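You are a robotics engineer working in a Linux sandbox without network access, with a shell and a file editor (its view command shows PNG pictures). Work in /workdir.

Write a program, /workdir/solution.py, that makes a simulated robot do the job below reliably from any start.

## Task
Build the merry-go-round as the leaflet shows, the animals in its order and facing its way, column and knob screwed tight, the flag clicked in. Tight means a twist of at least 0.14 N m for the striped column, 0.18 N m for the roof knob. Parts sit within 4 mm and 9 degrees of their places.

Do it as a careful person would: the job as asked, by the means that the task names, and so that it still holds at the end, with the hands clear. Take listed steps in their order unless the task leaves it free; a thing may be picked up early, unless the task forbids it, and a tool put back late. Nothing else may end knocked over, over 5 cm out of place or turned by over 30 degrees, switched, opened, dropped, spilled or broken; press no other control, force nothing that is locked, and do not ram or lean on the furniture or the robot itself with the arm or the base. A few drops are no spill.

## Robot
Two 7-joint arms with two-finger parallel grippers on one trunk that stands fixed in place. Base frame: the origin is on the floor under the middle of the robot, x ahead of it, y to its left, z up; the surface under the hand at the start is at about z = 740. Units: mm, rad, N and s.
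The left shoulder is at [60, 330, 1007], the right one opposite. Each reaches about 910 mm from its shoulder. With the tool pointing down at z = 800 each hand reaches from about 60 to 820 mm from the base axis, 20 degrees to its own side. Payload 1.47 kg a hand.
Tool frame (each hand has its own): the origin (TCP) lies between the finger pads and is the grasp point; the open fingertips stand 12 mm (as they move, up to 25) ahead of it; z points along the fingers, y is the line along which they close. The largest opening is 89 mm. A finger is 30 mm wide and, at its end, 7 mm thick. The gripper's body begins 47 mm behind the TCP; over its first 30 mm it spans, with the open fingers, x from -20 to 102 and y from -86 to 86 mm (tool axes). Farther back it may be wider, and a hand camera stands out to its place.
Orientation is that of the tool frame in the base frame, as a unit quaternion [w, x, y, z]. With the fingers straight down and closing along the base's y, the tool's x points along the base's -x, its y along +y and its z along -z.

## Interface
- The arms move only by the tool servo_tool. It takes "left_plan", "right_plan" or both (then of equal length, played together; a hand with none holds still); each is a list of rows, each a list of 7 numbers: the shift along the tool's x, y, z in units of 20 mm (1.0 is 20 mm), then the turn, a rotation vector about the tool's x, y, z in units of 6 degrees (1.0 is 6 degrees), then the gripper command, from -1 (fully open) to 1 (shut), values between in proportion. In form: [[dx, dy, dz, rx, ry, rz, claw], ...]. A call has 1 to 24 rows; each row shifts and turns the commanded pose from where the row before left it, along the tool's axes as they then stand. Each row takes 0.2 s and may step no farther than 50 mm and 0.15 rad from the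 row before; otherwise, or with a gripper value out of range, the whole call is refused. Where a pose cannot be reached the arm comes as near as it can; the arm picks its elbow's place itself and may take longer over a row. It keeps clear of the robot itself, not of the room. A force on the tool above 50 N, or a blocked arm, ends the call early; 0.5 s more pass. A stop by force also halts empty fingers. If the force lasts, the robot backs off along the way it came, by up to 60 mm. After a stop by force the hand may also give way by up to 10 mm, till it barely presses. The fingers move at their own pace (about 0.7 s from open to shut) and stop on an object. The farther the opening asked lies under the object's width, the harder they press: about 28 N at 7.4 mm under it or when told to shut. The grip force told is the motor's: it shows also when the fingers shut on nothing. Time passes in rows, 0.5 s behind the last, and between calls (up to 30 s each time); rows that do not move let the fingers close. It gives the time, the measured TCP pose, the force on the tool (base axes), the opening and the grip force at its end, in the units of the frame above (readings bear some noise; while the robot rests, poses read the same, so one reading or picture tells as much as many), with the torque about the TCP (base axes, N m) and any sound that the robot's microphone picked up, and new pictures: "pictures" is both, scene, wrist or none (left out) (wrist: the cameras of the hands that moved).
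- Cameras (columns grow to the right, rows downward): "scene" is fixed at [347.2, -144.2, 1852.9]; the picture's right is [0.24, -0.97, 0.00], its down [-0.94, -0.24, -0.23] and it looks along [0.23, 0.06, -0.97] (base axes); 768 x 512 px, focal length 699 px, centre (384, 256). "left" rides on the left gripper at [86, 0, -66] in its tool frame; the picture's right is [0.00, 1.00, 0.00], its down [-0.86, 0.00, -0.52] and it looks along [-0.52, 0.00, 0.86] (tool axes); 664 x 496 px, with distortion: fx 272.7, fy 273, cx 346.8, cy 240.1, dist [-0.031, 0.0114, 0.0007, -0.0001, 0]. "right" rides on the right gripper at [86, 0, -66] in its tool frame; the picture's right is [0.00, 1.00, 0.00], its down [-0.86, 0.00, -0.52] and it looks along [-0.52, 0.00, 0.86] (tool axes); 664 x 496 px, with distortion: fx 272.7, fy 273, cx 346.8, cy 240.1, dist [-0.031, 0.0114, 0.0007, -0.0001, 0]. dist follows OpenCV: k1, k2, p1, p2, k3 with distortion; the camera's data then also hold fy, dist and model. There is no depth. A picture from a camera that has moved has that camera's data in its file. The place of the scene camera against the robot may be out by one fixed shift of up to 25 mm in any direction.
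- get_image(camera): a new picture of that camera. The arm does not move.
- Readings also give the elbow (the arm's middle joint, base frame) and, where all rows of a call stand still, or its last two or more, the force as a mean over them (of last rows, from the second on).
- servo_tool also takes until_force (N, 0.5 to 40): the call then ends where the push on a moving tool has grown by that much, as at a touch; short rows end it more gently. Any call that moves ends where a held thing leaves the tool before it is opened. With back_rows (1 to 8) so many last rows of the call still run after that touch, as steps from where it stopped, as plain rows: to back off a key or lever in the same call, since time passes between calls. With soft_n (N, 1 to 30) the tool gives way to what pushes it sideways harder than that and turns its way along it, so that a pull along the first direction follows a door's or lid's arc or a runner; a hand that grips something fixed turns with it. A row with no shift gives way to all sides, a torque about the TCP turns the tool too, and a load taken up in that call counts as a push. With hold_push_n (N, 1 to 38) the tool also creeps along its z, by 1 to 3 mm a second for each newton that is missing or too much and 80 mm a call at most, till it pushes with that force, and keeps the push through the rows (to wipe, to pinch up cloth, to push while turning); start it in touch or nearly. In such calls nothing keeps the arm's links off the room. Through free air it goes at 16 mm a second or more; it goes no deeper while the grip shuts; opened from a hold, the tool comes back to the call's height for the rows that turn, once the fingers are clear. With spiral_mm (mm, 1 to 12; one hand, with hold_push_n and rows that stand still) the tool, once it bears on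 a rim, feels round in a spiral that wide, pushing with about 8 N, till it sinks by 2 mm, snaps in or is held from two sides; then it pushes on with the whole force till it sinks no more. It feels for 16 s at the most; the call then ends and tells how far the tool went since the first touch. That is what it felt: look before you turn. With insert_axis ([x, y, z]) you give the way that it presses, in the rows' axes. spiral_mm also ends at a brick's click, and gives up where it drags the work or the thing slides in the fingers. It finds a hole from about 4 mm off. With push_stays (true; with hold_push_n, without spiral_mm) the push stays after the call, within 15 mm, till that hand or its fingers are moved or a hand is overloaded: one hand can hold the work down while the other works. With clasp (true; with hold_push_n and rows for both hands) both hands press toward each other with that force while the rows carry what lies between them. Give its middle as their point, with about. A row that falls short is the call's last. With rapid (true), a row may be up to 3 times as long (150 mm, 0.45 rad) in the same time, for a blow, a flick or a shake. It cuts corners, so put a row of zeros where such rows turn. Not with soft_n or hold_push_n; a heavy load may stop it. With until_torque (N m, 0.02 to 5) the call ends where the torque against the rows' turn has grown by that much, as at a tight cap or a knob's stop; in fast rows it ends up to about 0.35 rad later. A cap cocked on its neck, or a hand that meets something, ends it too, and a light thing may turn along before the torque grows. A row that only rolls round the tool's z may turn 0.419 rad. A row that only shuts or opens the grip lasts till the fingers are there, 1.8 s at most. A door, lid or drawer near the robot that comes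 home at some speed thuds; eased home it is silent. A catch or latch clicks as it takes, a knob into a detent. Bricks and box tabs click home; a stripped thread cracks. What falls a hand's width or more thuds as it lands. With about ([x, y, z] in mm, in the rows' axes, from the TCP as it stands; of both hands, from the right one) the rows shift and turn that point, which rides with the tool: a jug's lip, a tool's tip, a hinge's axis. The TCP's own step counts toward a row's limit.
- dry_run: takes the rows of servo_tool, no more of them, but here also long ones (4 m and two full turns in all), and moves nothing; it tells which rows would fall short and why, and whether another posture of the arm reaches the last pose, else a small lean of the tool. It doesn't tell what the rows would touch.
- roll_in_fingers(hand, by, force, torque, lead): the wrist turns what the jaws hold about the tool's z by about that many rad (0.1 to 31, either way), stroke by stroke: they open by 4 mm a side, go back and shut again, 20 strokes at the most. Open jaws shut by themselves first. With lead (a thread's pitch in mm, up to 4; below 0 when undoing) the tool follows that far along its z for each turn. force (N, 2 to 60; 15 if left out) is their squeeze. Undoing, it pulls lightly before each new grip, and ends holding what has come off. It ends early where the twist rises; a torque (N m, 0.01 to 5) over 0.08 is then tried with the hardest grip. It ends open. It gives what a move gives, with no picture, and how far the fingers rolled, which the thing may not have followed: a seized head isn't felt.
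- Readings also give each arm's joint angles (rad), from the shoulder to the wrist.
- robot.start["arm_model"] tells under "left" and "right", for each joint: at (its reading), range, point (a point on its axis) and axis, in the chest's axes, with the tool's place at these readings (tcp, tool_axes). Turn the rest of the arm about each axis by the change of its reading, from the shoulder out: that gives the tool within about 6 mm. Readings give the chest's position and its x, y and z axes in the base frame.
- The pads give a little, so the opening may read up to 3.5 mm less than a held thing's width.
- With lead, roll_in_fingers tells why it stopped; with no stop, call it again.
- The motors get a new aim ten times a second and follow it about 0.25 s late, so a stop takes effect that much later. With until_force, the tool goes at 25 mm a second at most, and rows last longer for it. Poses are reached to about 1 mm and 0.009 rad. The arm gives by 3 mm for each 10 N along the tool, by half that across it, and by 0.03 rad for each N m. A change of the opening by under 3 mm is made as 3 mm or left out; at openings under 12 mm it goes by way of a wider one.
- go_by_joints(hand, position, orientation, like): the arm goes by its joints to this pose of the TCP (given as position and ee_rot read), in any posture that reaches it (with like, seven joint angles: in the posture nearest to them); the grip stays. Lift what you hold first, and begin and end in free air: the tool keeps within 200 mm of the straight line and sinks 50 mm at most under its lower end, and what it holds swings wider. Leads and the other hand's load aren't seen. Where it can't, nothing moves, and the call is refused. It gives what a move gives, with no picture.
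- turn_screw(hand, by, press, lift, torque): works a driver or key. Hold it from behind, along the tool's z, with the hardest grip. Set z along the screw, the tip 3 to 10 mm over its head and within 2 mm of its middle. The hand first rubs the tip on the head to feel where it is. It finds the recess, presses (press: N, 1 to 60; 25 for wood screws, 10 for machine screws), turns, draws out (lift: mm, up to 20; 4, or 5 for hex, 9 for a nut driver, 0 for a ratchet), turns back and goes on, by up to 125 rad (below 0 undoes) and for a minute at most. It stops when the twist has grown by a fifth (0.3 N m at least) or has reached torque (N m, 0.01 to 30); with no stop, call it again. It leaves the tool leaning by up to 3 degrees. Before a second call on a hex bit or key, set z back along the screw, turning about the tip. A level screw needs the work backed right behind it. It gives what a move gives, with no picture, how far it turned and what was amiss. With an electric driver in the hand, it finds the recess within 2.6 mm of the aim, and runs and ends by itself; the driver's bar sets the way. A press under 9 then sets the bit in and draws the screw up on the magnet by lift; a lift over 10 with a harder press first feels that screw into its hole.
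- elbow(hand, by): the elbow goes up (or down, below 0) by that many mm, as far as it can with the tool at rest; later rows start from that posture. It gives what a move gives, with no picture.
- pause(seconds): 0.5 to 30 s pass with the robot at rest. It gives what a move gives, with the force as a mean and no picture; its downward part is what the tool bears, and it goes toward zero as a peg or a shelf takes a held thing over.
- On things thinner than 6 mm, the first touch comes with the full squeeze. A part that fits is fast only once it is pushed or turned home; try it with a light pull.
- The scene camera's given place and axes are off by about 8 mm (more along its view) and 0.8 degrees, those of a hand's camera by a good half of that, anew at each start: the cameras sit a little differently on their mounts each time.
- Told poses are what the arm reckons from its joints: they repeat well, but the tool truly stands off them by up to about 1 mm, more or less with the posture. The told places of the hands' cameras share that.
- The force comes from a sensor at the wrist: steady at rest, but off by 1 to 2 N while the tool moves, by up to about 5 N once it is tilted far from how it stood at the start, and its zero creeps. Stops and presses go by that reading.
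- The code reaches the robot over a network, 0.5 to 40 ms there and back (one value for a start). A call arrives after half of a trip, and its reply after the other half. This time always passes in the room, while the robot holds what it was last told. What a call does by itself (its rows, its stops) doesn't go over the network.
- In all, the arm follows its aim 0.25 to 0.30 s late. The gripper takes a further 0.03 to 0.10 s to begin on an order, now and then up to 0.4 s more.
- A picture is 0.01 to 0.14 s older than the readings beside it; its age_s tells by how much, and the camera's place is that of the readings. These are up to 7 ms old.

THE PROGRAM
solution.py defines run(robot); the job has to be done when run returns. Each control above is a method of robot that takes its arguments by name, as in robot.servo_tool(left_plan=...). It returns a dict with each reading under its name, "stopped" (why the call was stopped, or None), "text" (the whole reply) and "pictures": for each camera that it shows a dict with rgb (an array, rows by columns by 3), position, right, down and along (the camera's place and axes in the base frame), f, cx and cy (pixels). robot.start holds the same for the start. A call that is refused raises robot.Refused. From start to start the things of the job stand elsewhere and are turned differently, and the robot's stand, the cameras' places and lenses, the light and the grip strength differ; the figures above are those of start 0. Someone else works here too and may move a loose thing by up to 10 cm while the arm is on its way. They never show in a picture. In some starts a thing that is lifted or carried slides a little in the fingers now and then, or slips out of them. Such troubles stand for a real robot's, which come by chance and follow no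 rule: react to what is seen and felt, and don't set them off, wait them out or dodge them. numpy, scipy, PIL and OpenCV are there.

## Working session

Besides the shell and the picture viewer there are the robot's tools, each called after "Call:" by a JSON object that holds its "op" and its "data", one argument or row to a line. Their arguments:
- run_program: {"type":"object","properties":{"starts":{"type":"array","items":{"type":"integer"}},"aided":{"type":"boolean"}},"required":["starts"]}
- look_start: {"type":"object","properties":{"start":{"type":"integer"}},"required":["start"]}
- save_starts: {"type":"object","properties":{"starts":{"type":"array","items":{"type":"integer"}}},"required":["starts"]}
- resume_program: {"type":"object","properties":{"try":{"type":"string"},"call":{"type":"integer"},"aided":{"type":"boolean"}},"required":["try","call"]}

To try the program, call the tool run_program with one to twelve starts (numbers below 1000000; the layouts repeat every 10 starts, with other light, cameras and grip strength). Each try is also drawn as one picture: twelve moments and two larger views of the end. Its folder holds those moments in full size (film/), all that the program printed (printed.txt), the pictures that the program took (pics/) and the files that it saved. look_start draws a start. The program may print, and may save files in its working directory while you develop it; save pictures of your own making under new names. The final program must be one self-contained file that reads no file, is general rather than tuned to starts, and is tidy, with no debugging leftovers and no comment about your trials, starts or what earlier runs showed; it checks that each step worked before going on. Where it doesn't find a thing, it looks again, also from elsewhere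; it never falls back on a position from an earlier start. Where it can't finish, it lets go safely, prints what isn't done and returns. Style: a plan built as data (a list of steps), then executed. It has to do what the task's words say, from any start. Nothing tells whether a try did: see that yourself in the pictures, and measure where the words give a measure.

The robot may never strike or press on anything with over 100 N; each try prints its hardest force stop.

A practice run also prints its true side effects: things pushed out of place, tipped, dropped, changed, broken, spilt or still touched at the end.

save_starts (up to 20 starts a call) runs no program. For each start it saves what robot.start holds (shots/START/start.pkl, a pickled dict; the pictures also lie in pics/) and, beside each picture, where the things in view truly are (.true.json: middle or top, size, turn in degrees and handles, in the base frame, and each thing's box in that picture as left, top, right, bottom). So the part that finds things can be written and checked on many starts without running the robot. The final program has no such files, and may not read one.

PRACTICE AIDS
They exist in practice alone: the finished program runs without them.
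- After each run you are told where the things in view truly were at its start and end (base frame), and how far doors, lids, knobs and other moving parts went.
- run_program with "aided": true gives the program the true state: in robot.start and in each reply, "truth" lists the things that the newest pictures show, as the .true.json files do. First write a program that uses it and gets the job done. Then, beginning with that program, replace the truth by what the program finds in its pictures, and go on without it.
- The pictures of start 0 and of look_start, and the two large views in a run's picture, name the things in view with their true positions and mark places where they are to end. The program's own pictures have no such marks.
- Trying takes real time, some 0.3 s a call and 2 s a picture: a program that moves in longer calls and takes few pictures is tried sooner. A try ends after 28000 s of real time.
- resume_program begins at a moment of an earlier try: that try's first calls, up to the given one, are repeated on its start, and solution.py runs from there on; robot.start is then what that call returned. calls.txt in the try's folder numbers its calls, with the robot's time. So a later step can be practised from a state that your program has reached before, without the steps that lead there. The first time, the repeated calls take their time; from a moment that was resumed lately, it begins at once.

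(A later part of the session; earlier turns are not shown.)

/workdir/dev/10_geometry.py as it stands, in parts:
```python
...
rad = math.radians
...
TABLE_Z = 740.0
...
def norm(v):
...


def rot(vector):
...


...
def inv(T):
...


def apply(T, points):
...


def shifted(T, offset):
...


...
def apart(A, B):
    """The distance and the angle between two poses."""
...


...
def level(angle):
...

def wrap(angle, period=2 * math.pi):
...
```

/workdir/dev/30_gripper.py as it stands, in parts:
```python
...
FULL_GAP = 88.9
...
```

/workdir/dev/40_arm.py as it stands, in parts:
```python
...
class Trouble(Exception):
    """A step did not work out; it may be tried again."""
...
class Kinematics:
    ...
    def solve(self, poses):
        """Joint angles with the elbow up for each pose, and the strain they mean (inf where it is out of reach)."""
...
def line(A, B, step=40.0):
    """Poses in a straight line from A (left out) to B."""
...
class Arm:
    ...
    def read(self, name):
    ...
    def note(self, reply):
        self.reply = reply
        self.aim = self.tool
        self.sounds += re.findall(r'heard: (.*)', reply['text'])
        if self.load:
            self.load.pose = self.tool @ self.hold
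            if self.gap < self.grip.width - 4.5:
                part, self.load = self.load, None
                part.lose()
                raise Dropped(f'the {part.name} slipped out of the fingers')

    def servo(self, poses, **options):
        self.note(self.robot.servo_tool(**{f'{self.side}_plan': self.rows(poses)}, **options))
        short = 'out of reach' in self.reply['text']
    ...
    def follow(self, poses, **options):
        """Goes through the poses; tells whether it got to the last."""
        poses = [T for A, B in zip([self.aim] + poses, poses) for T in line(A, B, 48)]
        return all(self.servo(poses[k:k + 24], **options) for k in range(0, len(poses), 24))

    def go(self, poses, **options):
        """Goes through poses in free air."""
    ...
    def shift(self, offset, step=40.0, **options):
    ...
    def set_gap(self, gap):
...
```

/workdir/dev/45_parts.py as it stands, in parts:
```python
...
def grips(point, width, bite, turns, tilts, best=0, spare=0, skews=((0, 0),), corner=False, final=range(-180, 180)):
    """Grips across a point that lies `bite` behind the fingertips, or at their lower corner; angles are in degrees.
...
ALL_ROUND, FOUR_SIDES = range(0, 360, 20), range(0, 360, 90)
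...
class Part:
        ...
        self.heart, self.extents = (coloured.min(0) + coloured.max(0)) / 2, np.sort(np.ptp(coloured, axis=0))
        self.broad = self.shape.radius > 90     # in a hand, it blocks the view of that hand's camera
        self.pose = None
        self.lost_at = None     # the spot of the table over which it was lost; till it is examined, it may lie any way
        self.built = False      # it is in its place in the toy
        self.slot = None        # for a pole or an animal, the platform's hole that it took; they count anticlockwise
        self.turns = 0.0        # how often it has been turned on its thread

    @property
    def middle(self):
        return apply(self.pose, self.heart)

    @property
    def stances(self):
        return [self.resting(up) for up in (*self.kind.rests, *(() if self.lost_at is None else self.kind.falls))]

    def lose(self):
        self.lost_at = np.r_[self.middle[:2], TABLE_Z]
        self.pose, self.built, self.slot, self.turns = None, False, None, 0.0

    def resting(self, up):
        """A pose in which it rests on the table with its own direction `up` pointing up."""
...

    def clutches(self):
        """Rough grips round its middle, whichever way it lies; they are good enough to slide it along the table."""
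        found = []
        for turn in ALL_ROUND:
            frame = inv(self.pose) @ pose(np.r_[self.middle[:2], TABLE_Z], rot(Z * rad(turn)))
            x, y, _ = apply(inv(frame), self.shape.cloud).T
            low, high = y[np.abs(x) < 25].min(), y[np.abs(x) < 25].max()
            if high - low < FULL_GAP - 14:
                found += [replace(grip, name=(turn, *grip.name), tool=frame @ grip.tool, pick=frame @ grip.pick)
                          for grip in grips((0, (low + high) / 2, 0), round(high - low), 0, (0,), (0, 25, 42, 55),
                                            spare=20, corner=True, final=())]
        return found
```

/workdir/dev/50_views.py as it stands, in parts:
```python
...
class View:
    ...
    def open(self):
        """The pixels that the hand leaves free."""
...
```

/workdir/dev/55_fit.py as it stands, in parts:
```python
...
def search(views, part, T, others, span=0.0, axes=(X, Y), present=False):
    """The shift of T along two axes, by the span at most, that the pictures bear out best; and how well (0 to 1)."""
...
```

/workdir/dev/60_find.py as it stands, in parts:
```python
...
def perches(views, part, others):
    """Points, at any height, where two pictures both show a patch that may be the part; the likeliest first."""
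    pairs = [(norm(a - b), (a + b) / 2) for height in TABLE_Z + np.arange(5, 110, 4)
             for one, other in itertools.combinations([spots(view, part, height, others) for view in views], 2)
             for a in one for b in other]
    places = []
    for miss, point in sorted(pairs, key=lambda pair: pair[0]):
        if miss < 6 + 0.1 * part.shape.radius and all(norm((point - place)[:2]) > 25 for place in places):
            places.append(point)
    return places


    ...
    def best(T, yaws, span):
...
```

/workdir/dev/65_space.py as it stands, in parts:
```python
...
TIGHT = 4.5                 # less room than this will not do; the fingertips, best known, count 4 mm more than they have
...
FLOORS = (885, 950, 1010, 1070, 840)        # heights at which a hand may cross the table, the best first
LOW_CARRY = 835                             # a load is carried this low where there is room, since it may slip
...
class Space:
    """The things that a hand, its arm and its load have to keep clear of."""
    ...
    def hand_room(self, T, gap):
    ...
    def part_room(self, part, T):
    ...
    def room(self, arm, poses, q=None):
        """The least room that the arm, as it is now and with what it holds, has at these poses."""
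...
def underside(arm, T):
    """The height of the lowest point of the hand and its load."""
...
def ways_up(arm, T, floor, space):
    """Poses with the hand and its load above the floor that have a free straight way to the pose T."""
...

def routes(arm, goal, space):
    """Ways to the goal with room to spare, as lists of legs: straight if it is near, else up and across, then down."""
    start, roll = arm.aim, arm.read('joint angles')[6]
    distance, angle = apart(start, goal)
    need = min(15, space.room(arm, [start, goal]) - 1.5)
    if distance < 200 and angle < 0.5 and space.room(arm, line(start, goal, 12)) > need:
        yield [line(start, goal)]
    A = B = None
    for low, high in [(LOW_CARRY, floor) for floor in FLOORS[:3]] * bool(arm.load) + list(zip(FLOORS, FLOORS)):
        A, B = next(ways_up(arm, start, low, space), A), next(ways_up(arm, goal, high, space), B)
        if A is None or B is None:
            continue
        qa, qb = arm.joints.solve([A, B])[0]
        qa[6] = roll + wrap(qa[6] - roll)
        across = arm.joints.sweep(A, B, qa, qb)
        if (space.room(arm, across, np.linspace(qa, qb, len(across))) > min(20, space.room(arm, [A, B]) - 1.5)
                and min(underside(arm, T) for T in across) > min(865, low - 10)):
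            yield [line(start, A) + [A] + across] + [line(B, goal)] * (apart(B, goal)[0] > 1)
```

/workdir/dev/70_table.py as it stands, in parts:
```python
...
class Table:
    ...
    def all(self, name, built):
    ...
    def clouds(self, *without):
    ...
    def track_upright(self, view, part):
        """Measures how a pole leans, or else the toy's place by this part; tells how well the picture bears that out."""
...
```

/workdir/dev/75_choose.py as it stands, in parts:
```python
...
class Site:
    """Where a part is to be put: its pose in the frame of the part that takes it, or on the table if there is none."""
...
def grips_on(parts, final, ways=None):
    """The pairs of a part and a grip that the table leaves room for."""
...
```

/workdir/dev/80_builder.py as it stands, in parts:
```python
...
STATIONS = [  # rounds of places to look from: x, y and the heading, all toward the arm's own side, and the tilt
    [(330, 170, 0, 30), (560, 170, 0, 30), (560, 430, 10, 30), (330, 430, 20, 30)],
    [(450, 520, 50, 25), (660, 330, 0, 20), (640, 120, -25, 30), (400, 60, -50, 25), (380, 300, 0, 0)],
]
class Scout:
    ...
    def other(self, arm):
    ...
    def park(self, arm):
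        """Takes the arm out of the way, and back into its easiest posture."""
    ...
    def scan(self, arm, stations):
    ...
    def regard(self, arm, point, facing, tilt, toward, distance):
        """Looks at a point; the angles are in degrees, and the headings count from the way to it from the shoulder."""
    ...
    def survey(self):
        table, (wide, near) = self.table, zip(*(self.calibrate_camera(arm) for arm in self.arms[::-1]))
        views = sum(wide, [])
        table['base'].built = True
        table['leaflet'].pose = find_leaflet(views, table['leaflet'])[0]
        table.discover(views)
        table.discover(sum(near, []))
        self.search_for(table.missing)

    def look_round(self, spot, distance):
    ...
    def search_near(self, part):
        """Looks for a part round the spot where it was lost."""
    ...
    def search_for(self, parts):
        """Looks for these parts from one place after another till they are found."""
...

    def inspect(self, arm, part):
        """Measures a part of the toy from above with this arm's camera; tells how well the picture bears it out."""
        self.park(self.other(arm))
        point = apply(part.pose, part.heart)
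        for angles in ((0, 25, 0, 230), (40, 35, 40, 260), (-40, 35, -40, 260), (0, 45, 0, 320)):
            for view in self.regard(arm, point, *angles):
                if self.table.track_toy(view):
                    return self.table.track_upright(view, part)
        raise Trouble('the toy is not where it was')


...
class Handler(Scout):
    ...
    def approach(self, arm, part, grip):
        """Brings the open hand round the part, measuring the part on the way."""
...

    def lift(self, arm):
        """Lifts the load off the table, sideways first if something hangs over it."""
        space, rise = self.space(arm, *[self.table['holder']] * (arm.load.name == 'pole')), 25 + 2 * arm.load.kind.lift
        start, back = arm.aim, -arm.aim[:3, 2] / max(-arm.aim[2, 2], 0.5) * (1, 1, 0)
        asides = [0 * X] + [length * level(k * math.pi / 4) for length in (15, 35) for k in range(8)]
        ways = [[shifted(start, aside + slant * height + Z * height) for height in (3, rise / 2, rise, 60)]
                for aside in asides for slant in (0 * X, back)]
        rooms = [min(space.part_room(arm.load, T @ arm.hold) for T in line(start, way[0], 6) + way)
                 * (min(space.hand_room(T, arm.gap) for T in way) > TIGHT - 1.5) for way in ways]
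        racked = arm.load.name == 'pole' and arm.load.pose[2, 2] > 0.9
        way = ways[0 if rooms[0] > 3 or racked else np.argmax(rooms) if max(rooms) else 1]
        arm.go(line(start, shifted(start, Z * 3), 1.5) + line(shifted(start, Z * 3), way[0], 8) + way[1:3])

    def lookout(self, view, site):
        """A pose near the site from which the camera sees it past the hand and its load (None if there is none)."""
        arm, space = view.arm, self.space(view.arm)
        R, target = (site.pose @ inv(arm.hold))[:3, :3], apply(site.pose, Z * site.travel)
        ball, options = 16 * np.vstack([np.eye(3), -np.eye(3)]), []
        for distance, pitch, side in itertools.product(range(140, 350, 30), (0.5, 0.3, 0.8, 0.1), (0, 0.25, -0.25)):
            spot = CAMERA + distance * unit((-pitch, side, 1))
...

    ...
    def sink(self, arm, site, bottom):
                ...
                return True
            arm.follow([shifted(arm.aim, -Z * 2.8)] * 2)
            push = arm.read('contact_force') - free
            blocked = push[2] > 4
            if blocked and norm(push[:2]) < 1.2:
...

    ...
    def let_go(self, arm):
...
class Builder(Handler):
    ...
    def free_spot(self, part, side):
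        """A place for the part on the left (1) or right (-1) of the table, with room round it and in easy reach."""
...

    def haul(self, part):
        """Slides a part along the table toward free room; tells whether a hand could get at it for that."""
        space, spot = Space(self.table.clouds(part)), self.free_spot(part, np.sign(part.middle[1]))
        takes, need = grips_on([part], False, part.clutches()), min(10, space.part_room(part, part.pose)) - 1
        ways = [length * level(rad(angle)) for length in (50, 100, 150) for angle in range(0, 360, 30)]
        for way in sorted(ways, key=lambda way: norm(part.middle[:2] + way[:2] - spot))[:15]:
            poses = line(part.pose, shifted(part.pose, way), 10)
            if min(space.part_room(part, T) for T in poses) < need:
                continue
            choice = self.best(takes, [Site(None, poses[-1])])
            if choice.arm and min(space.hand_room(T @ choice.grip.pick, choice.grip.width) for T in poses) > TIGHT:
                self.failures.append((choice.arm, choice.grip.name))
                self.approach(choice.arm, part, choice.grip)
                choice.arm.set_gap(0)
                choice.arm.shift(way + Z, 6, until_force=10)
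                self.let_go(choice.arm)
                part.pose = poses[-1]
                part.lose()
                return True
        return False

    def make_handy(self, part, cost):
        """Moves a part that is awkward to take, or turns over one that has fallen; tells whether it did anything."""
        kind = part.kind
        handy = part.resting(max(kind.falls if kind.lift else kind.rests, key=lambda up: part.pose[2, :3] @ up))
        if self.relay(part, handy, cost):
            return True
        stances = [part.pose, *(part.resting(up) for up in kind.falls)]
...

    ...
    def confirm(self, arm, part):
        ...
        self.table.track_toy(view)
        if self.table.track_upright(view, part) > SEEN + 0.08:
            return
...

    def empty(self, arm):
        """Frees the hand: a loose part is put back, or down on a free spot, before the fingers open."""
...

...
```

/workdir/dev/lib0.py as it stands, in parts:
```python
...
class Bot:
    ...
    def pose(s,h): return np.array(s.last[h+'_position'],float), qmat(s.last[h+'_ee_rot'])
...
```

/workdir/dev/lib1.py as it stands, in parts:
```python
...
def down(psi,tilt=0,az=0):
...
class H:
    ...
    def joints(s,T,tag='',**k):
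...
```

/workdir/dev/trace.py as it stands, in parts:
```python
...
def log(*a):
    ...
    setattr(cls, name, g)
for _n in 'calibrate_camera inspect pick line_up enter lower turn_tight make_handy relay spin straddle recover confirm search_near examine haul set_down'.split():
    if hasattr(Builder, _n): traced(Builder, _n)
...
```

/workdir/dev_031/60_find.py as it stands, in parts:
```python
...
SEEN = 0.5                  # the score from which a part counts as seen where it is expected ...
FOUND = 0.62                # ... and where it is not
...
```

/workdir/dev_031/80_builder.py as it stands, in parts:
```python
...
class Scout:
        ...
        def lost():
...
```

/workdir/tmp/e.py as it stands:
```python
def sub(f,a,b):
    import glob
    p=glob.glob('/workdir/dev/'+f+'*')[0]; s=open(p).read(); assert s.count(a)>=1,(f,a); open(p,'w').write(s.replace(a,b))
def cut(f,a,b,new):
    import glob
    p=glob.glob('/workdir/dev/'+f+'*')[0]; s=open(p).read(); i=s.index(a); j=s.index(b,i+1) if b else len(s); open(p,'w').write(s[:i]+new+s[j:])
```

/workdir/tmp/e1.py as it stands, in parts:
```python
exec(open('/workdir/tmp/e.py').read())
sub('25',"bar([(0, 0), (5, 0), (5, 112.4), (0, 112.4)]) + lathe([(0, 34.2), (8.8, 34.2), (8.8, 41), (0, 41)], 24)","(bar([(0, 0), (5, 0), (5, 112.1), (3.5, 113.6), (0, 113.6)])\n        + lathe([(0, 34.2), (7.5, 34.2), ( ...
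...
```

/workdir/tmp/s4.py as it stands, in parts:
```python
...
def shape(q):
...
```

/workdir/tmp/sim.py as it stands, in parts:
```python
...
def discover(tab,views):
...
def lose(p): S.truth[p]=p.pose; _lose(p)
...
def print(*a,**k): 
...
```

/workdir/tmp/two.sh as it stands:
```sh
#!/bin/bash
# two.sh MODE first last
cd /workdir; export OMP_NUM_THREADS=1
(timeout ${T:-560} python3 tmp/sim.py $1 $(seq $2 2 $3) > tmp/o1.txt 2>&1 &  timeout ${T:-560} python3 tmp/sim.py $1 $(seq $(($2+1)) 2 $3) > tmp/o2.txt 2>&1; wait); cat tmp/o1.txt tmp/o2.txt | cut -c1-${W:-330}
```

```bash
cd /workdir && python3 - <<'E'
exec(open('tmp/e.py').read())
cut('80',"        self.search_for(table.missing)\n","    def inspect(",'''        for part in table.missing:
            if part.pose is None and part.name != 'holder':
                self.seek(part)

    def look_round(self, spot, distance):
        """Pictures of a spot from up to three sides."""
        arm = min(self.arms, key=lambda arm: norm(arm.joints.shoulder - spot))
        self.park(self.other(arm))
        angles = ((0, 20, 0), (50, 35, 0), (-50, 35, 0), (0, 45, 30), (30, 55, 60), (-30, 55, 60), (0, 55, 150))
        return list(itertools.islice((view for facing, tilt, more in angles
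                                      for view in self.regard(arm, spot, facing, tilt, facing, distance + more)), 3))

    def look_about(self, spot):
        """Sets of pictures: round the spot if there is one, then of all the table."""
        if spot is not None:
            yield self.look_round(spot, 300)
        for stations, arm in itertools.product(STATIONS[::-1], self.arms):
            yield self.scan(arm, stations)

    def seek(self, part):
        """Looks for a part from one place after another, and makes out from close by how it lies."""
        part.pose = None
        for views in self.look_about(part.lost_at):
            self.table.discover(views)
            if part.pose is not None:
                views, part.pose = self.look_round(part.middle, 170 + part.shape.radius), None
                self.table.discover(views)
            if part.pose is not None:
                part.lost_at = None
                return

    def whereabouts(self, name):
        """The loose parts of that name whose places are known, after a search for those that were lost."""
        parts = self.table.all(name, built=False)
        for part in parts:
            if part.pose is None or part.lost_at is not None:
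                self.seek(part)
        if all(part.pose is None for part in parts):
            raise Trouble(f'the {name} is nowhere to be seen')
        return [part for part in parts if part.pose is not None]

''')
sub('80','''        part.lose()
        self.search_near(part)
        if part.pose is not None or score < SEEN - 0.1:
            raise Trouble(f'the {part.name} is not in its place')
        part.built, (part.pose, part.slot) = True, place''','''        part.lose()
        self.table.discover(self.look_round(part.lost_at, 300))
        found, part.lost_at = part.pose, part.lost_at if part.pose is not None or score < SEEN - 0.1 else None
        part.built, (part.pose, part.slot) = True, place''')
E
cat tmp/sim.py; grep -n "def apart" -A8 dev/10_geometry.py
```

```text
# paper simulator: sim.py MODE seeds...   MODE letters: f = full motion, m = parts moved, d = drops, v = verbose
import os; os.environ['UPTO']='99'
exec(open('/workdir/tmp/d.py').read())
import traceback
MODE=sys.argv[1]
RUNS={0:'034_start30',1:'031_start1',2:'034_start32',3:'030_start3',4:'030_start4',5:'034_start35',6:'034_start36',7:'034_start47',8:'031_start8',9:'034_start39'}
S=types.SimpleNamespace()
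class Refused(Exception): pass
LIM=np.array([[-3.054,3.054],[-2.02,2.05],[-3.054,3.054],[0.4,3.15],[-3.054,3.054],[-1.65,3.1],[-3.054,3.054]])
def track(K,q,T):
    q=q.copy()
    for i in range(12):
        F,points,axes=K.forward(q[None]); e=np.r_[(T[:3,3]-F[0,:3,3])/200,rotvec(T@inv(F[0]))]
        if norm(e)<3e-3: return q,True
        J=np.c_[np.cross(axes[0],F[0,:3,3]-points[0])/200,axes[0]]
        q=np.clip(q+np.linalg.solve(J@J.T+1e-3*np.eye(7),J@e),*LIM.T)
    return q,norm(e)<0.02
class Paper:
    Refused=Refused
    def __init__(s,start):
        s.start=start; s.r=dict(start); s.K={k:Kinematics(start,k) for k in ('left','right')}; s.width=0; s.rows=0
        s.T={k:pose(start[k+'_position'],Rotation.from_quat(np.roll(start[k+'_ee_rot'],-1)).as_matrix()) for k in s.K}
    def put(s,k,T,q,text=''):
        s.T[k]=T; s.r=dict(s.r,text=text,stopped=None); s.r[k+'_position']=T[:3,3]; s.r[k+'_ee_rot']=np.roll(Rotation.from_matrix(T[:3,:3]).as_quat(),1); s.r[k+'_joint angles']=q
        s.r[k+'_elbow']=s.K[k].forward(np.array([q]))[1][0,3]; return s.r
    def play(s,kw,real):
        k='left' if 'left_plan' in kw else 'right'; T=s.T[k]; q=np.array(s.r[k+'_joint angles']); short=False; rows=kw[k+'_plan']
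        if not 0<len(rows)<25: raise Refused('rows')
        for n,row in enumerate(rows):
            row=np.array(row)
            if real and (norm(row[:3])*20>50.01 or norm(row[3:6])*rad(6)>0.1501): raise Refused('step')
            N=T@pose(row[:3]*20,rot(row[3:6]*rad(6)))
            if 'f' in MODE:
                for P in line(T,N,50): q,ok=track(s.K[k],q,P); short|=not ok
            T=N
        if 'f' not in MODE: q=s.K[k].solve([T])[0][0]
        return k,T,q,short
    def dry_run(s,**kw): return dict(text='would fall short' if s.play(kw,0)[3] else 'ok')
    def servo_tool(s,**kw):
        if kw.get('until_force')==3: return dict(s.r,stopped='force')
        k,T,q,short=s.play(kw,1); s.rows+=len(kw[k+'_plan'])
        if short: T=s.K[k].forward(q[None])[0][0]; say('SHORT',k)
        r=s.put(k,T,q,'out of reach' if short else 'heard: snap' if kw.get('until_force')==12 else '')
        want=(1-kw[k+'_plan'][-1][6])/2*FULL_GAP; r[k+'_finger_gap']=max(want,s.width) if want<1 else want; return r
    def elbow(s,hand,by):
        q=s.K[hand].solve([s.T[hand]])[0][0]; old=np.array(s.r[hand+'_joint angles']); q[6]=old[6]+wrap(q[6]-old[6])
        return s.put(hand,s.T[hand],q if np.abs(q-old)[4:].max()<1.5 and abs(q[6])<3.05 else old)
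    def go_by_joints(s,hand,position,orientation,like): say('swing'); return s.put(hand,pose(position,Rotation.from_quat(np.roll(orientation,-1)).as_matrix()),np.array(like))
    def roll_in_fingers(s,hand,**k):
        r=s.put(hand,shifted(s.T[hand],-5*Z),s.r[hand+'_joint angles'],'fingers rolled: 30 rose to the torque'); r[hand+'_finger_gap']=45; return r
def say(*a):
    S.log.append(' '.join(map(str,a)))
    if 'v' in MODE: print('   ',*a,flush=True)
PIC=np.zeros((496,664,3),np.float32)
def look(arm):
    v=View.__new__(View); v.arm,v.tool,v.gap=arm,arm.tool,arm.gap; v.rgb=PIC; v.K=np.array([[273,0,340],[0,273,245],[0,0,1.]]); v.distortion=np.zeros(5)
    v.told=arm.tool@pose(CAMERA,np.c_[(0,1,0),(-.857,0,-.515),(-.515,0,.857)]); return v
Arm.look=look
def discover(tab,views):
    for p in tab.missing:
        if p in S.truth and views: p.pose=S.truth[p]
Table.discover=discover; Table.relocate=lambda *a:True; Table.review=lambda *a:None; Table.track_toy=lambda *a,**k:True; Table.track_upright=lambda *a:0.9; Table.track_load=lambda *a:(0,0)
Builder.starts_thread=lambda *a:True
_lose=Part.lose
def lose(p): S.truth[p]=p.pose; _lose(p)
Part.lose=lose
def scatter(tab,p,near,radius,stances):
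    for _ in range(300):
        spot=near+radius*np.sqrt(S.rng.random())*level(S.rng.random()*7); T=p.moved(stances[S.rng.integers(len(stances))],spot,S.rng.random()*7 if len(stances)>1 or radius>100 else 0)
        pts=np.vstack(tab.clouds(p)); pts=pts[pts[:,2]<800]
        if 280<spot[0]<880 and abs(spot[1])<640 and cKDTree(pts[:,:2]).query(apply(T,p.shape.cloud)[:,:2])[0].min()>5 and apply(inv(tab['leaflet'].pose),spot)[0]<0 or spot[1]>300 and spot[0]<880 and cKDTree(pts[:,:2]).query(apply(T,p.shape.cloud)[:,:2])[0].min()>30: return T
    return p.pose
def fmt(p): return f'{p.middle[:2].round()} up{p.pose[2,:3].round(1)} z{round(np.degrees(heading(p.pose[:,2])))} x{round(np.degrees(heading(p.pose[:,0])))}'
_pick=Builder.pick
def pick(b,arm,p,g):
    b.arms[0].robot.width=g.width; say('pick',p.name,arm.side[0],g.name); _pick(b,arm,p,g)
    if S.drop.get(p.name):
        S.drop[p.name]-=1; arm.load=None; b.arms[0].robot.width=0; arm.set_gap(0); p.lose(); p.pose=S.truth[p]
        st=p.stances; w=st+st[1:3]*3*(p.name in RIDERS)
        if p.name=='pole': w=st[1:]
        if p.name=='column': w=st[:1]
        p.pose=scatter(b.table,p,p.middle,220,w); say('DROP',p.name,fmt(p)); p.lose(); raise Dropped('dropped')
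Builder.pick=pick
def wrapped(name,f=lambda *a:''):
    g=getattr(Builder,name)
    def h(b,*a):
        r=g(b,*a); say(name,f(r,*a)); return r
    setattr(Builder,name,h)
wrapped('spin',lambda r,a:round(np.degrees(a))); wrapped('haul',lambda r,p:r); wrapped('relay',lambda r,p,*a:f'{r} {fmt(p)}'); wrapped('arrange',lambda r,t,s:f'{s.part} {r.cost:.1f}')
_set=Builder.set_down
def set_down(b,arm,site): _set(b,arm,site); b.arms[0].robot.width=0
Builder.set_down=set_down
_servo=Arm.servo
def servo(arm,poses,**k):
    b=S.b
    if 'f' in MODE and len(poses)>2 and 'hold_push_n' not in k and k.get('until_force') not in (12,3):
        sp=b.space(arm); room=min(sp.hand_room(T,max(arm.gap,1)) for T in poses)
        if room<1.5:
            T=min(poses,key=lambda T:sp.hand_room(T,max(arm.gap,1))); d,n=min((box_distances(hand_boxes(arm.gap),apply(inv(T),apply(p.pose,p.shape.cloud))).min(),p.name) for p in b.table.parts if p.pose is not None and p is not arm.load)
            if room!=0: say('CLOSE',round(room,1),arm.side,T[:3,3].round(),n,round(d,1),[round(sp.hand_room(T,max(arm.gap,1))) for T in poses])
    if arm.load and len(poses)>6: S.high.append(max(apply(T@arm.hold,arm.load.heart)[2] for T in poses[:10]))
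    return _servo(arm,poses,**k)
Arm.servo=servo
_glide=Builder.glide
def glide(b,arm,goal):
    r=_glide(b,arm,goal)
    if not r and 'g' in MODE:
        sp=b.space(arm); f=lambda T:f'{T[:3,3].round()} z{T[:3,2].round(1)} x{T[:3,0].round(1)} q{arm.joints.solve([T])[0][0].round(1)} s{arm.joints.solve([T])[1][0]:.1f} room {sp.room(arm,[T]):.0f} up {[len(list(ways_up(arm,T,z,sp))) for z in FLOORS]}'
        say('NOGLIDE routes',len(list(routes(arm,goal,sp))),'q',arm.read('joint angles').round(1),'\n      from',f(arm.aim),'\n      to',f(goal))
    return r
Builder.glide=glide
def print(*a,**k): 
    import builtins
    if k.pop('flush',0): builtins.print(*a,flush=True)
    else: say('MSG',*a)
for seed in map(int,sys.argv[2:]):
    lay=seed%10; S.rng=np.random.default_rng(seed); S.log=[]; S.truth={}; S.high=[]; t0=time.time()
    st=pickle.load(open(f'/workdir/runs/{RUNS[lay]}/state0.pkl','rb')); R=Paper(pickle.load(open(f'/workdir/shots/{lay}/start.pkl','rb'))); S.b=b=Builder(R)
    for p,v in zip(b.table.parts,st['parts']): p.pose,p.built,p.slot=v
    S.drop={s.part:1 for s in PLAN if 'd' in MODE and S.rng.random()<0.6}
    if 'm' in MODE:
        for p in b.table.parts:
            if p.name not in ('leaflet','holder','pole','base') and S.rng.random()<0.5: p.pose=scatter(b.table,p,p.middle,100,[p.pose])
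    res='ok'; fails=[]
    for step in PLAN:
        n=len(S.log)
        try: ok=b.carry_out(step)
        except Exception: ok=False; res=traceback.format_exc()[-700:]
        if not ok:
            p=b.table.all(step.part,False)[0] if b.table.all(step.part,False) else None
            fails.append(step.part+' '+(fmt(p) if p and p.pose is not None else '')+' '+' | '.join(list(dict.fromkeys(S.log[n:]))[:7]))
            pickle.dump(dict(step=PLAN.index(step),parts=[(q.pose,q.built,q.slot) for q in b.table.parts]),open(f'/workdir/tmp/fail{seed}_{step.part[:4]}.pkl','wb'))
            if p is None: break
            site=b.sites(step)[0]; p.pose,p.built,p.slot=shifted(site.pose,-Z*step.thread),True,site.slot; b.failures.clear()
    b.stand_clear()
    count=lambda w:sum(l.startswith(w) for l in S.log)
    print(seed,res,{w:count(w) for w in ('DROP','relay True','haul True','spin','swing','SHORT','CLOSE','MSG') if count(w)},'worst',max([float(l.split()[-1]) for l,m in zip(S.log,S.log[1:]) if l.startswith('arrange') and m.startswith('pick')]),f'rows {R.rows} high {np.mean(S.high):.0f} {time.time()-t0:.0f}s',flush=True)
    for f in fails: print('    FAIL',f[:420],flush=True)
    for l in dict.fromkeys(l for l in S.log if l.startswith(('CLOSE','MSG')) and 'dropped' not in l and 'cannot be picked' not in l): print('    ',l,flush=True)
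72:def apart(A, B):
73-    """The distance and the angle between two poses."""
74-    return norm(B[:3, 3] - A[:3, 3]), norm(rotvec(inv(A) @ B))
75-
76-
77-def blend(A, B, share):
78-    return pose(A[:3, 3] + share * (B[:3, 3] - A[:3, 3]), A[:3, :3] @ rot(share * rotvec(inv(A) @ B)))
79-
80-
```

```bash
cd /workdir && python3 - <<'E'
import glob,re,collections
D=collections.defaultdict(list)
for f in sorted(glob.glob('runs/03[145]_start*/log.txt')):
    L=open(f).read().split('\n')
    for i,l in enumerate(L):
        m=re.search(r'confirm \w (.*)',l)
        if m:
            sc=[]
            for k in L[i+1:i+9]:
                if '== ' in k or 'confirm' in k: break
                t=re.search(r'track_upright.*-> ([\d.]+)',k)
                if t: sc.append(t[1][1:])
            D[m[1]].append('/'.join(sc))
for k,v in D.items(): print(k,' '.join(sorted(v)))
E
cat dev/20_mesh.py | sed -n 1,62p | grep -n "cloud\|corners\|middle\|radius"
```

```text
bearing ring .75 .80 .81 .81 .81 .82 .87 .87 .87 .87 .88 .89 .89 .91
platform .83 .84 .84 .85 .86 .86 .87 .87 .88 .89 .89 .89 .90 .93
column .63 .64 .70 .72 .72 .73 .74 .74 .77 .78 .79 .80/.71/.71 .81/.77/.76 .83 .83 .84/.77/.76 .84/.80/.79 .86/.79/.80 .87/.70/.72 .88/.69 .88/.74/.73
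pole .61 .63 .66 .66 .66 .67 .67 .68 .68 .68 .68 .68 .70 .70 .70 .71 .71 .72 .72 .72 .72 .72 .72 .73 .73 .73 .73 .73 .74 .74 .74 .74 .74 .74 .75 .75 .75 .76 .78 .78 .78 .79 .79 .79 .80 .80 .80 .80 .81 .81 .81 .85
pony .59 .67 .67 .74 .74 .74 .76 .81 .83 .83 .85 .89 .91
elephant .56/.81 .61 .70 .72 .72 .80 .81 .82 .84 .87 .89
rabbit .80 .80 .81 .81 .83 .84 .85 .85 .86 .88 .89
lion .75 .79 .82 .83 .84 .85 .85 .86 .87
roof .75 .82 .83 .84 .86 .86 .88 .88 .91
crown ring .80 .83 .84 .85 .87 .89 .89 .91 .91
knob .75 .76 .77 .78 .79
flag .29/.88 .73 .84 .86
4:    """Faces of a body of revolution; the profile (radius, height) runs from the bottom round the outside to the top."""
21:def square_rim(corners):
22:    """The rim of an upright square hole (corners anticlockwise from above) as edges."""
23:    corners = np.array(corners, float)
24:    top = unit(np.cross(corners[2] - corners[0], corners[3] - corners[1]))
25:    return [(corners[k - 1], corners[k], top, unit(np.cross(Z, corners[k] - corners[k - 1]))) for k in range(4)]
50:        self.cloud = samples[np.unique(cells, axis=0, return_index=True)[1], :3]
56:        self.corners = np.unique(np.round(self.triangles.reshape(-1, 3), 3), axis=0)
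57:        self.middle = (self.corners.min(0) + self.corners.max(0)) / 2
58:        self.radius = float(np.linalg.norm(self.corners - self.middle, axis=1).max())
```

```bash
cd /workdir && python3 - <<'E'
exec(open('tmp/e.py').read())
cut('80',"        if self.table.track_upright(view, part) > SEEN + 0.08:","    def empty(",'''        if self.table.track_upright(view, part) > FOUND or self.inspect(arm, part) > FOUND:
            return
        views, place, slot = self.look_round(part.middle, 250), part.pose, part.slot
        score = search(views, part, place, self.table.parts, 2, present=True)[1]
        if score < FOUND:
            part.lose()
            self.table.discover(views)
            if score < SEEN - 0.05 if part.pose is None else norm(part.middle - apply(place, part.heart)) > 5:
                raise Trouble(f'the {part.name} is not in its place')
            part.built, part.pose, part.slot, part.lost_at = True, place, slot, None

''')
sub('60',"np.arange(5, 110, 4)","np.arange(5, 170, 4)")
cut('80',"    def lift(","    def lookout(",'''    def lift(self, arm):
        """Lifts the load till it is clear of what it stood in or on; sideways first if something hangs over it."""
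        space, start, part = self.space(arm), arm.aim, arm.load
        rise = next((rise for rise in (25, 40, 60, 80) if space.part_room(part, shifted(part.pose, Z * (rise - 10))) > 6), 25)
        back = -start[:3, 2] / max(-start[2, 2], 0.5) * (1, 1, 0)
        asides = [0 * X] + [length * level(k * math.pi / 4) for length in (15, 35) for k in range(8) if not part.racked]
        ways = [[shifted(start, aside + slant * height + Z * height) for height in (3, rise / 2, rise, max(rise, 60))]
                for aside in asides for slant in (0 * X, back)]
        ways = [way for way in ways if min(space.hand_room(T, arm.gap) for T in way) > TIGHT - 1.5] or ways[1:2]
        rooms = [min(space.part_room(part, T @ arm.hold) for T in line(start, way[0], 6) + way) for way in ways]
        way = ways[np.argmax(rooms) if rooms[0] < 3 < max(rooms) else 0]
        arm.go(line(start, shifted(start, Z * 3), 1.5) + line(shifted(start, Z * 3), way[0], 8) + way[1:3])

''')
sub('80',"                for aside in asides for slant in (0 * X, back)]","                for aside in asides for slant in (0 * X, back * (not part.racked))]")
sub('45','''    @property
    def stances(self):''','''    @property
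    def racked(self):
        return self.kind.lift > 0 and self.pose[2, 2] > 0.98

    @property
    def stances(self):''')
cut('45',"    def clutches(",None,'''    def clutches(self):
        """Rough grips on it, whichever way it lies; they are good enough to shift it a little."""
        found, bottom = [], apply(self.pose, self.shape.corners)[:, 2].min()
        for turn, height in itertools.product(ALL_ROUND, sorted({bottom, max(bottom, self.middle[2] - 6)})):
            frame = inv(self.pose) @ pose(np.r_[self.middle[:2], height], rot(Z * rad(turn)))
            x, y, _ = apply(inv(frame), self.shape.cloud).T
            low, high = y[np.abs(x) < 25].min(), y[np.abs(x) < 25].max()
            if high - low < FULL_GAP - 14:
                found += [replace(grip, name=(turn, *grip.name), tool=frame @ grip.tool, pick=frame @ grip.pick,
                                  cost=grip.cost + (height > bottom))
                          for grip in grips((0, (low + high) / 2, 0), round(high - low), 0, (0,), (0, 25, 42, 55),
                                            spare=20, corner=True, final=())]
        return found


''')
cut('80',"    def haul(","    def make_handy(",'''    def haul(self, part):
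        """Shifts a part toward free room, just over what is in the way; tells whether a hand could get at it for that."""
        space, spot = Space(self.table.clouds(part)), self.free_spot(part, np.sign(part.middle[1]))
        takes, floor = grips_on([part], False, part.clutches()), apply(part.pose, part.shape.corners)[:, 2].min() - TABLE_Z
        ways = [length * level(rad(angle)) for length in (50, 100, 150, 200) for angle in range(0, 360, 30)]
        ways = [way for way in sorted(ways, key=lambda way: norm(part.middle[:2] + way[:2] - spot))[:20]
                if space.part_room(part, shifted(part.pose, way - Z * floor)) > 12]
        for rise, way in itertools.product((8, 36, 75), ways):
            raised = shifted(part.pose, Z * rise)
            poses = [raised, *line(raised, shifted(raised, way), 10)]
            if min(space.part_room(part, T) for T in poses) < max(3, min(10, space.part_room(part, raised) - 1.5)):
                continue
            choice = self.best(takes, [Site(None, poses[-1])])
            arm, grip = choice.arm, choice.grip
            if arm and min(space.hand_room(T @ grip.pick, grip.width) for T in poses) > TIGHT:
                self.failures.append((arm, grip.name))
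                self.approach(arm, part, grip)
                arm.set_gap(0)
                arm.shift(Z * rise, 4, until_force=10) and arm.shift(way, 6, until_force=10)
                arm.shift(-Z * (underside(arm, arm.aim) - TABLE_Z - 2), 3, until_force=4)
                self.let_go(arm)
                part.pose = poses[-1]
                part.lose()
                return True
        return False

''')
sub('80','''                arm.shift(Z * rise, 4, until_force=10) and arm.shift(way, 6, until_force=10)
''','''                if arm.shift(Z * rise, 4, until_force=10):
                    arm.shift(way, 6, until_force=10)
''')
cut('65',"def routes(",None,'''def crossings(arm, A, B):
    """Free ways from A to B. The joints turn evenly; but a load, which may slip, goes straight and rises late if it can."""
    roll, (qa, qb) = arm.read('joint angles')[6], arm.joints.solve([A, B])[0]
    qa[6] = roll + wrap(qa[6] - roll)
    sweep = arm.joints.sweep(A, B, qa, qb)
    shares, q = np.linspace(0, 1, len(sweep) + 1)[1:], np.linspace(qa, qb, len(sweep) + 1)[1:]
    for lateness in (4, 2, 1) if arm.load else ():
        way = [pose(A[:3, 3] + (B - A)[:3, 3] * (share, share, share ** lateness), T[:3, :3])
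               for T, share in zip(sweep, shares)]
        postures, strains = arm.joints.solve(way)
        if strains.max() < 6 and np.abs(postures - q).max() < 0.6:
            yield way, postures
    yield sweep, q


def routes(arm, goal, space):
    """Ways to the goal with room to spare, as lists of legs: straight if it is near, else up and across, then down."""
    start = arm.aim
    distance, angle = apart(start, goal)
    need = min(15, space.room(arm, [start, goal]) - 1.5)
    if distance < 200 and angle < 0.5 and space.room(arm, line(start, goal, 12)) > need:
        yield [line(start, goal)]
    A = B = None
    for low, high in [(LOW_CARRY, floor) for floor in FLOORS[:3]] * bool(arm.load) + list(zip(FLOORS, FLOORS)):
        A, B = next(ways_up(arm, start, low, space), A), next(ways_up(arm, goal, high, space), B)
        for across, q in () if A is None or B is None else crossings(arm, A, B):
            if (min(underside(arm, T) for T in across) > min(865, low - 10)
                    and space.room(arm, across, q) > min(20, space.room(arm, [A, B]) - 1.5)):
                yield [line(start, A) + [A] + across] + [line(B, goal)] * (apart(B, goal)[0] > 1)


''')
sub('65','"""Free ways from A to B. The joints turn evenly; but a load, which may slip, goes straight and rises late if it can."""','"""Ways from A to B, with their postures. The joints turn evenly; but a load goes straight and rises late if it can."""')
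sub('40',"for T in line(A, B, 48)]","for T in line(A, B, 20 if self.load else 48)]")
sub('40','"""Goes through the poses; tells whether it got to the last."""','"""Goes through the poses, gently with a load; tells whether it got to the last."""')
sub('80',"            arm.follow([shifted(arm.aim, -Z * 2.8)] * 2)","            arm.follow([shifted(arm.aim, -Z * 3)] * 2)")
sub('80',"blocked = push[2] > 4","blocked = push[2] > 3.3")
E
sed -i 's/v.rgb=PIC/v.raw=PIC/' tmp/sim.py; sed -i 's/search_near examine haul/seek look_round haul/' dev/trace.py; tmp/two.sh f 0 9
```

```text
0 ok {'relay True': 2, 'spin': 1} worst inf rows 2645 high 919 54s
2 ok {'relay True': 1, 'spin': 2} worst inf rows 2414 high 904 50s
4 ok {'swing': 1} worst 4.0 rows 2284 high 921 43s
6 ok {'relay True': 1} worst inf rows 2372 high 911 40s
8 ok {'haul True': 1} worst 4.2 rows 2497 high 920 42s
1 ok {} worst 5.7 rows 2416 high 931 45s
3 ok {} worst 5.2 rows 2391 high 923 46s
5 ok {'swing': 1} worst 4.0 rows 2336 high 923 39s
7 ok {'spin': 4} worst 4.0 rows 2782 high 915 50s
9 ok {} worst 4.7 rows 2338 high 917 37s
```

```bash
cd /workdir && cat > tmp/en.py <<'E'
import glob,re,collections,sys
D=collections.defaultdict(list)
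for f in sorted(glob.glob(f'runs/{sys.argv[1]}_start*/log.txt')):
    L=open(f).read().split('\n')
    for i,l in enumerate(L):
        m=re.search(r'enter \w site\S* (.*)',l)
        if m:
            s='';last=[]
            for k in L[i+1:]:
                if re.search('lower|!!|==',k): break
                if 'touch' in k: s+='t'
                elif 'servo' in k:
                    F=[float(x) for x in re.search(r'F \[(.*?)\]',k)[1].split()]; last.append(f'({(F[0]**2+F[1]**2)**.5:.1f},{F[2]:.1f})')
                if 'sink' in k:
                    s+='+' if 'True' in k else '-'
                    if 'False' in k: last=[]
                if 'starts_thread' in k: s+='Y' if 'True' in k else 'N'
            D[m[1]].append((f"{s.count('-')}x" if '-' in s else '')+s.split('-')[-1]+''.join(last[-2:]))
for k,v in D.items(): print(k,dict(collections.Counter(v)))
E
python3 tmp/en.py '03[45]'; T=570 W=420 tmp/two.sh d 104 113
```

```text
bearing ring {'+': 8}
platform {'+': 7, 't+(0.1,-2.1)': 1}
column {'t+': 1, 't+(4.7,8.3)': 1, '3xt+': 1, '+': 5}
pole {'t+(0.3,0.1)': 1, '+': 25, 't+(1.7,3.6)': 1, 't+(1.2,3.9)': 1, '12xtt+(2.8,2.9)(2.2,3.6)': 1, 't+(1.1,-1.2)': 1, 't+(0.6,0.0)': 1, 't+(0.2,0.7)': 1}
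pony {'+': 8}
elephant {'3x+': 1, '+': 4, '2xt': 1, '10x+': 1}
rabbit {'+': 5, '1x+': 1}
lion {'+': 4, '1xt+(0.7,-0.6)': 1}
roof {'+': 5}
crown ring {'+': 4, 't+(2.8,4.4)': 1}
knob {'t+tY(3.1,0.3)(2.1,4.5)': 1, '+tY(1.4,4.0)': 1, 't+tY(0.4,0.1)(1.9,3.8)': 1, 't+tY(3.3,0.5)(5.7,2.9)': 1, 't+tY(0.7,0.2)(1.3,3.2)': 1}
flag {'t+(0.8,0.8)': 1, '+': 2}
104 ok {'DROP': 6, 'relay True': 2, 'haul True': 5, 'spin': 2, 'MSG': 6} worst inf rows 5142 high 912 80s
106 ok {'DROP': 9, 'relay True': 7, 'spin': 1, 'MSG': 13} worst inf rows 4910 high 899 90s
    FAIL flag [649. -16.] up[-0.2  1.   0. ] z105 x-165 arrange flag 4.2 | pick flag r (16, 282, 78, 0, 0) | DROP flag [649. -16.] up[-0.2  1.   0. ] z105 x-165 | MSG flag: dropped | arrange flag inf | relay False [649. -16.] up[-0.2  1.   0. ] z105 x-165 | haul False
108 ok {'DROP': 7, 'relay True': 2, 'haul True': 1, 'MSG': 15} worst inf rows 6681 high 919 77s
    FAIL column  arrange column 1.2 | pick column r (32, 180, 75, 0, 0) | DROP column [ 290. -366.] up[1. 0. 0.] z-91 x89 | MSG column: dropped | MSG column: the column is nowhere to be seen
    FAIL elephant  arrange elephant 4.2 | pick elephant l (20, 0, 36, 0, 14) | DROP elephant [204. 303.] up[0. 1. 0.] z-31 x59 | MSG elephant: dropped | MSG elephant: the elephant is nowhere to be seen
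     MSG column: the column is nowhere to be seen
     MSG elephant: the elephant is nowhere to be seen
110 ok {'DROP': 8, 'relay True': 6, 'haul True': 1, 'spin': 1, 'MSG': 12} worst inf rows 6292 high 900 89s
    FAIL roof  arrange roof 0.7 | pick roof r (36, 0, 0, 0, 0) | DROP roof [ 295. -208.] up[0. 0. 1.] z0 x-90 | MSG roof: dropped | MSG roof: the roof is nowhere to be seen
     MSG roof: the roof is nowhere to be seen
112 ok {'DROP': 5, 'relay True': 1, 'haul True': 2, 'spin': 2, 'MSG': 13} worst inf rows 5427 high 912 88s
    FAIL elephant  arrange elephant 6.1 | spin -90 | arrange elephant 4.0 | pick elephant l (20, 0, 36, 0, -14) | DROP elephant [303. 265.] up[ 0. -1.  0.] z14 x-76 | MSG elephant: dropped | MSG elephant: the elephant is nowhere to be seen
    FAIL lion [750. -35.] up[ 0. -1.  0.] z-65 x-155 arrange lion 4.0 | pick lion r (20, 180, 36, 0, -14) | DROP lion [750. -35.] up[ 0. -1.  0.] z-65 x-155 | MSG lion: dropped | arrange lion inf | relay False [750. -35.] up[ 0. -1.  0.] z-65 x-155 | haul False
     MSG elephant: the elephant is nowhere to be seen
105 ok {'DROP': 8, 'relay True': 3, 'MSG': 8} worst inf rows 4377 high 907 59s
107 ok {'DROP': 8, 'relay True': 2, 'spin': 3, 'MSG': 8} worst inf rows 4834 high 919 67s
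109 ok {'DROP': 6, 'relay True': 2, 'spin': 2, 'MSG': 10} worst inf rows 3670 high 917 97s
    FAIL pony [849. 668.] up[0. 1. 0.] z70 x160 arrange pony 2.2 | pick pony l (20, 180, 36, 0, 0) | DROP pony [849. 668.] up[0. 1. 0.] z70 x160 | MSG pony: dropped | arrange pony inf | relay False [849. 668.] up[0. 1. 0.] z70 x160 | haul False
111 ok {'DROP': 10, 'relay True': 8, 'haul True': 1, 'spin': 2, 'MSG': 14} worst inf rows 7353 high 888 109s
    FAIL flag  arrange flag 3.2 | pick flag l (16, 282, 90, 0, 0) | DROP flag [ 364. -170.] up[-0.2  1.   0. ] z61 x151 | MSG flag: dropped | MSG flag: the flag is nowhere to be seen
     MSG flag: the flag is nowhere to be seen
113 ok {'DROP': 10, 'relay True': 1, 'haul True': 1, 'spin': 1, 'MSG': 22} worst inf rows 8893 high 917 97s
    FAIL column  arrange column 1.2 | pick column r (32, 180, 75, 0, 0) | DROP column [290. -99.] up[1. 0. 0.] z-139 x41 | MSG column: dropped | MSG column: the column is nowhere to be seen
    FAIL elephant  arrange elephant 5.3 | pick elephant l (20, 180, 36, -22, 14) | DROP elephant [346. 267.] up[-1.   0.   0.3] z-38 x-38 | MSG elephant: dropped | MSG elephant: the elephant is nowhere to be seen
    FAIL flag  arrange flag 3.1 | pick flag l (16, 282, 78, 0, 0) | DROP flag [ 335. -268.] up[-0.2 -1.   0. ] z-77 x-167 | MSG flag: dropped | MSG flag: the flag is nowhere to be seen
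     MSG column: the column is nowhere to be seen
     MSG elephant: the elephant is nowhere to be seen
     MSG flag: the flag is nowhere to be seen
```

```bash
cd /workdir && awk '$1>=248 && $1<=272' runs/034_start47/log.txt | cut -c1-150 | head -16; awk '$1>=265 && $1<=335' runs/034_start47/log.txt | grep -B1 -m1 'sink.*True' | cut -c1-150; python3 tmp/w.py 034_start47 $(ls runs/034_start47/v2[56]?.pkl | sed 's/.*v\([0-9]*\).pkl/\1:260,220,430,370/' | tail -3)
```

```text
 248  relocate v248 pole -> True pole off [-0.2  1.1 -0.1] yaw 0 tilt 0/0.2
 252 line_up L site(platform,1,0)
 253  track_load v253 -> (0.28,0.00) pole off [-0.3  1.3 -0.8] yaw 0 tilt 0/0.1
 253  lookout v253 site(platform,1,0) -> [642 -39 865]z[ 3 -3 -9]x[ 7 -6  4] 
 257  track_load v257 -> (0.78,0.00) pole off [0.1 0.9 0.4] yaw -0 tilt 0/0.1
 257  track_toy v257 -> True platform off [1.  0.7 0.4] yaw 0 tilt 0/0.0
 257  track_upright v257 platform -> 0.88 platform off [1.1 0.7 0.4] yaw 0 tilt 0/0.0
 261  ?? SLID pole [-2.1 -0.5  4. ] down is [-0.4  0.   0.9] tilt 0
 261  track_load v261 -> (1.03,0.01) pole off [0.8 0.2 4.8] yaw -0 tilt 0/0.2
 261 enter L site(platform,1,0) pole
 264  sink L site(platform,1,0) 5.50 -> True h 4.3 F [0.  0.3 1.6]
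 264 lower L site(platform,1,0)
 265   servo l [ 664.8 -113.5  896.5] F [-0.1 -0.1  1.2] gap 9.9 stopped in row 6 (left hand): touch
 266   servo l [ 664.7 -113.1  896.3] F [ 0.  -0.4  3.5] gap 9.9 
 268   servo l [ 665.  -113.3  896.6] F [ 0.1 -0.1  1.5] gap 9.9 stopped in row 5 (left hand): touch
 269   servo l [ 665.  -113.6  896.3] F [0.4 0.4 3.6] gap 9.9 
 325 enter L site(platform,0,0) pole
 328  sink L site(platform,0,0) 5.50 -> True h 3.4 F [ 0.4 -0.3  0.1]
```

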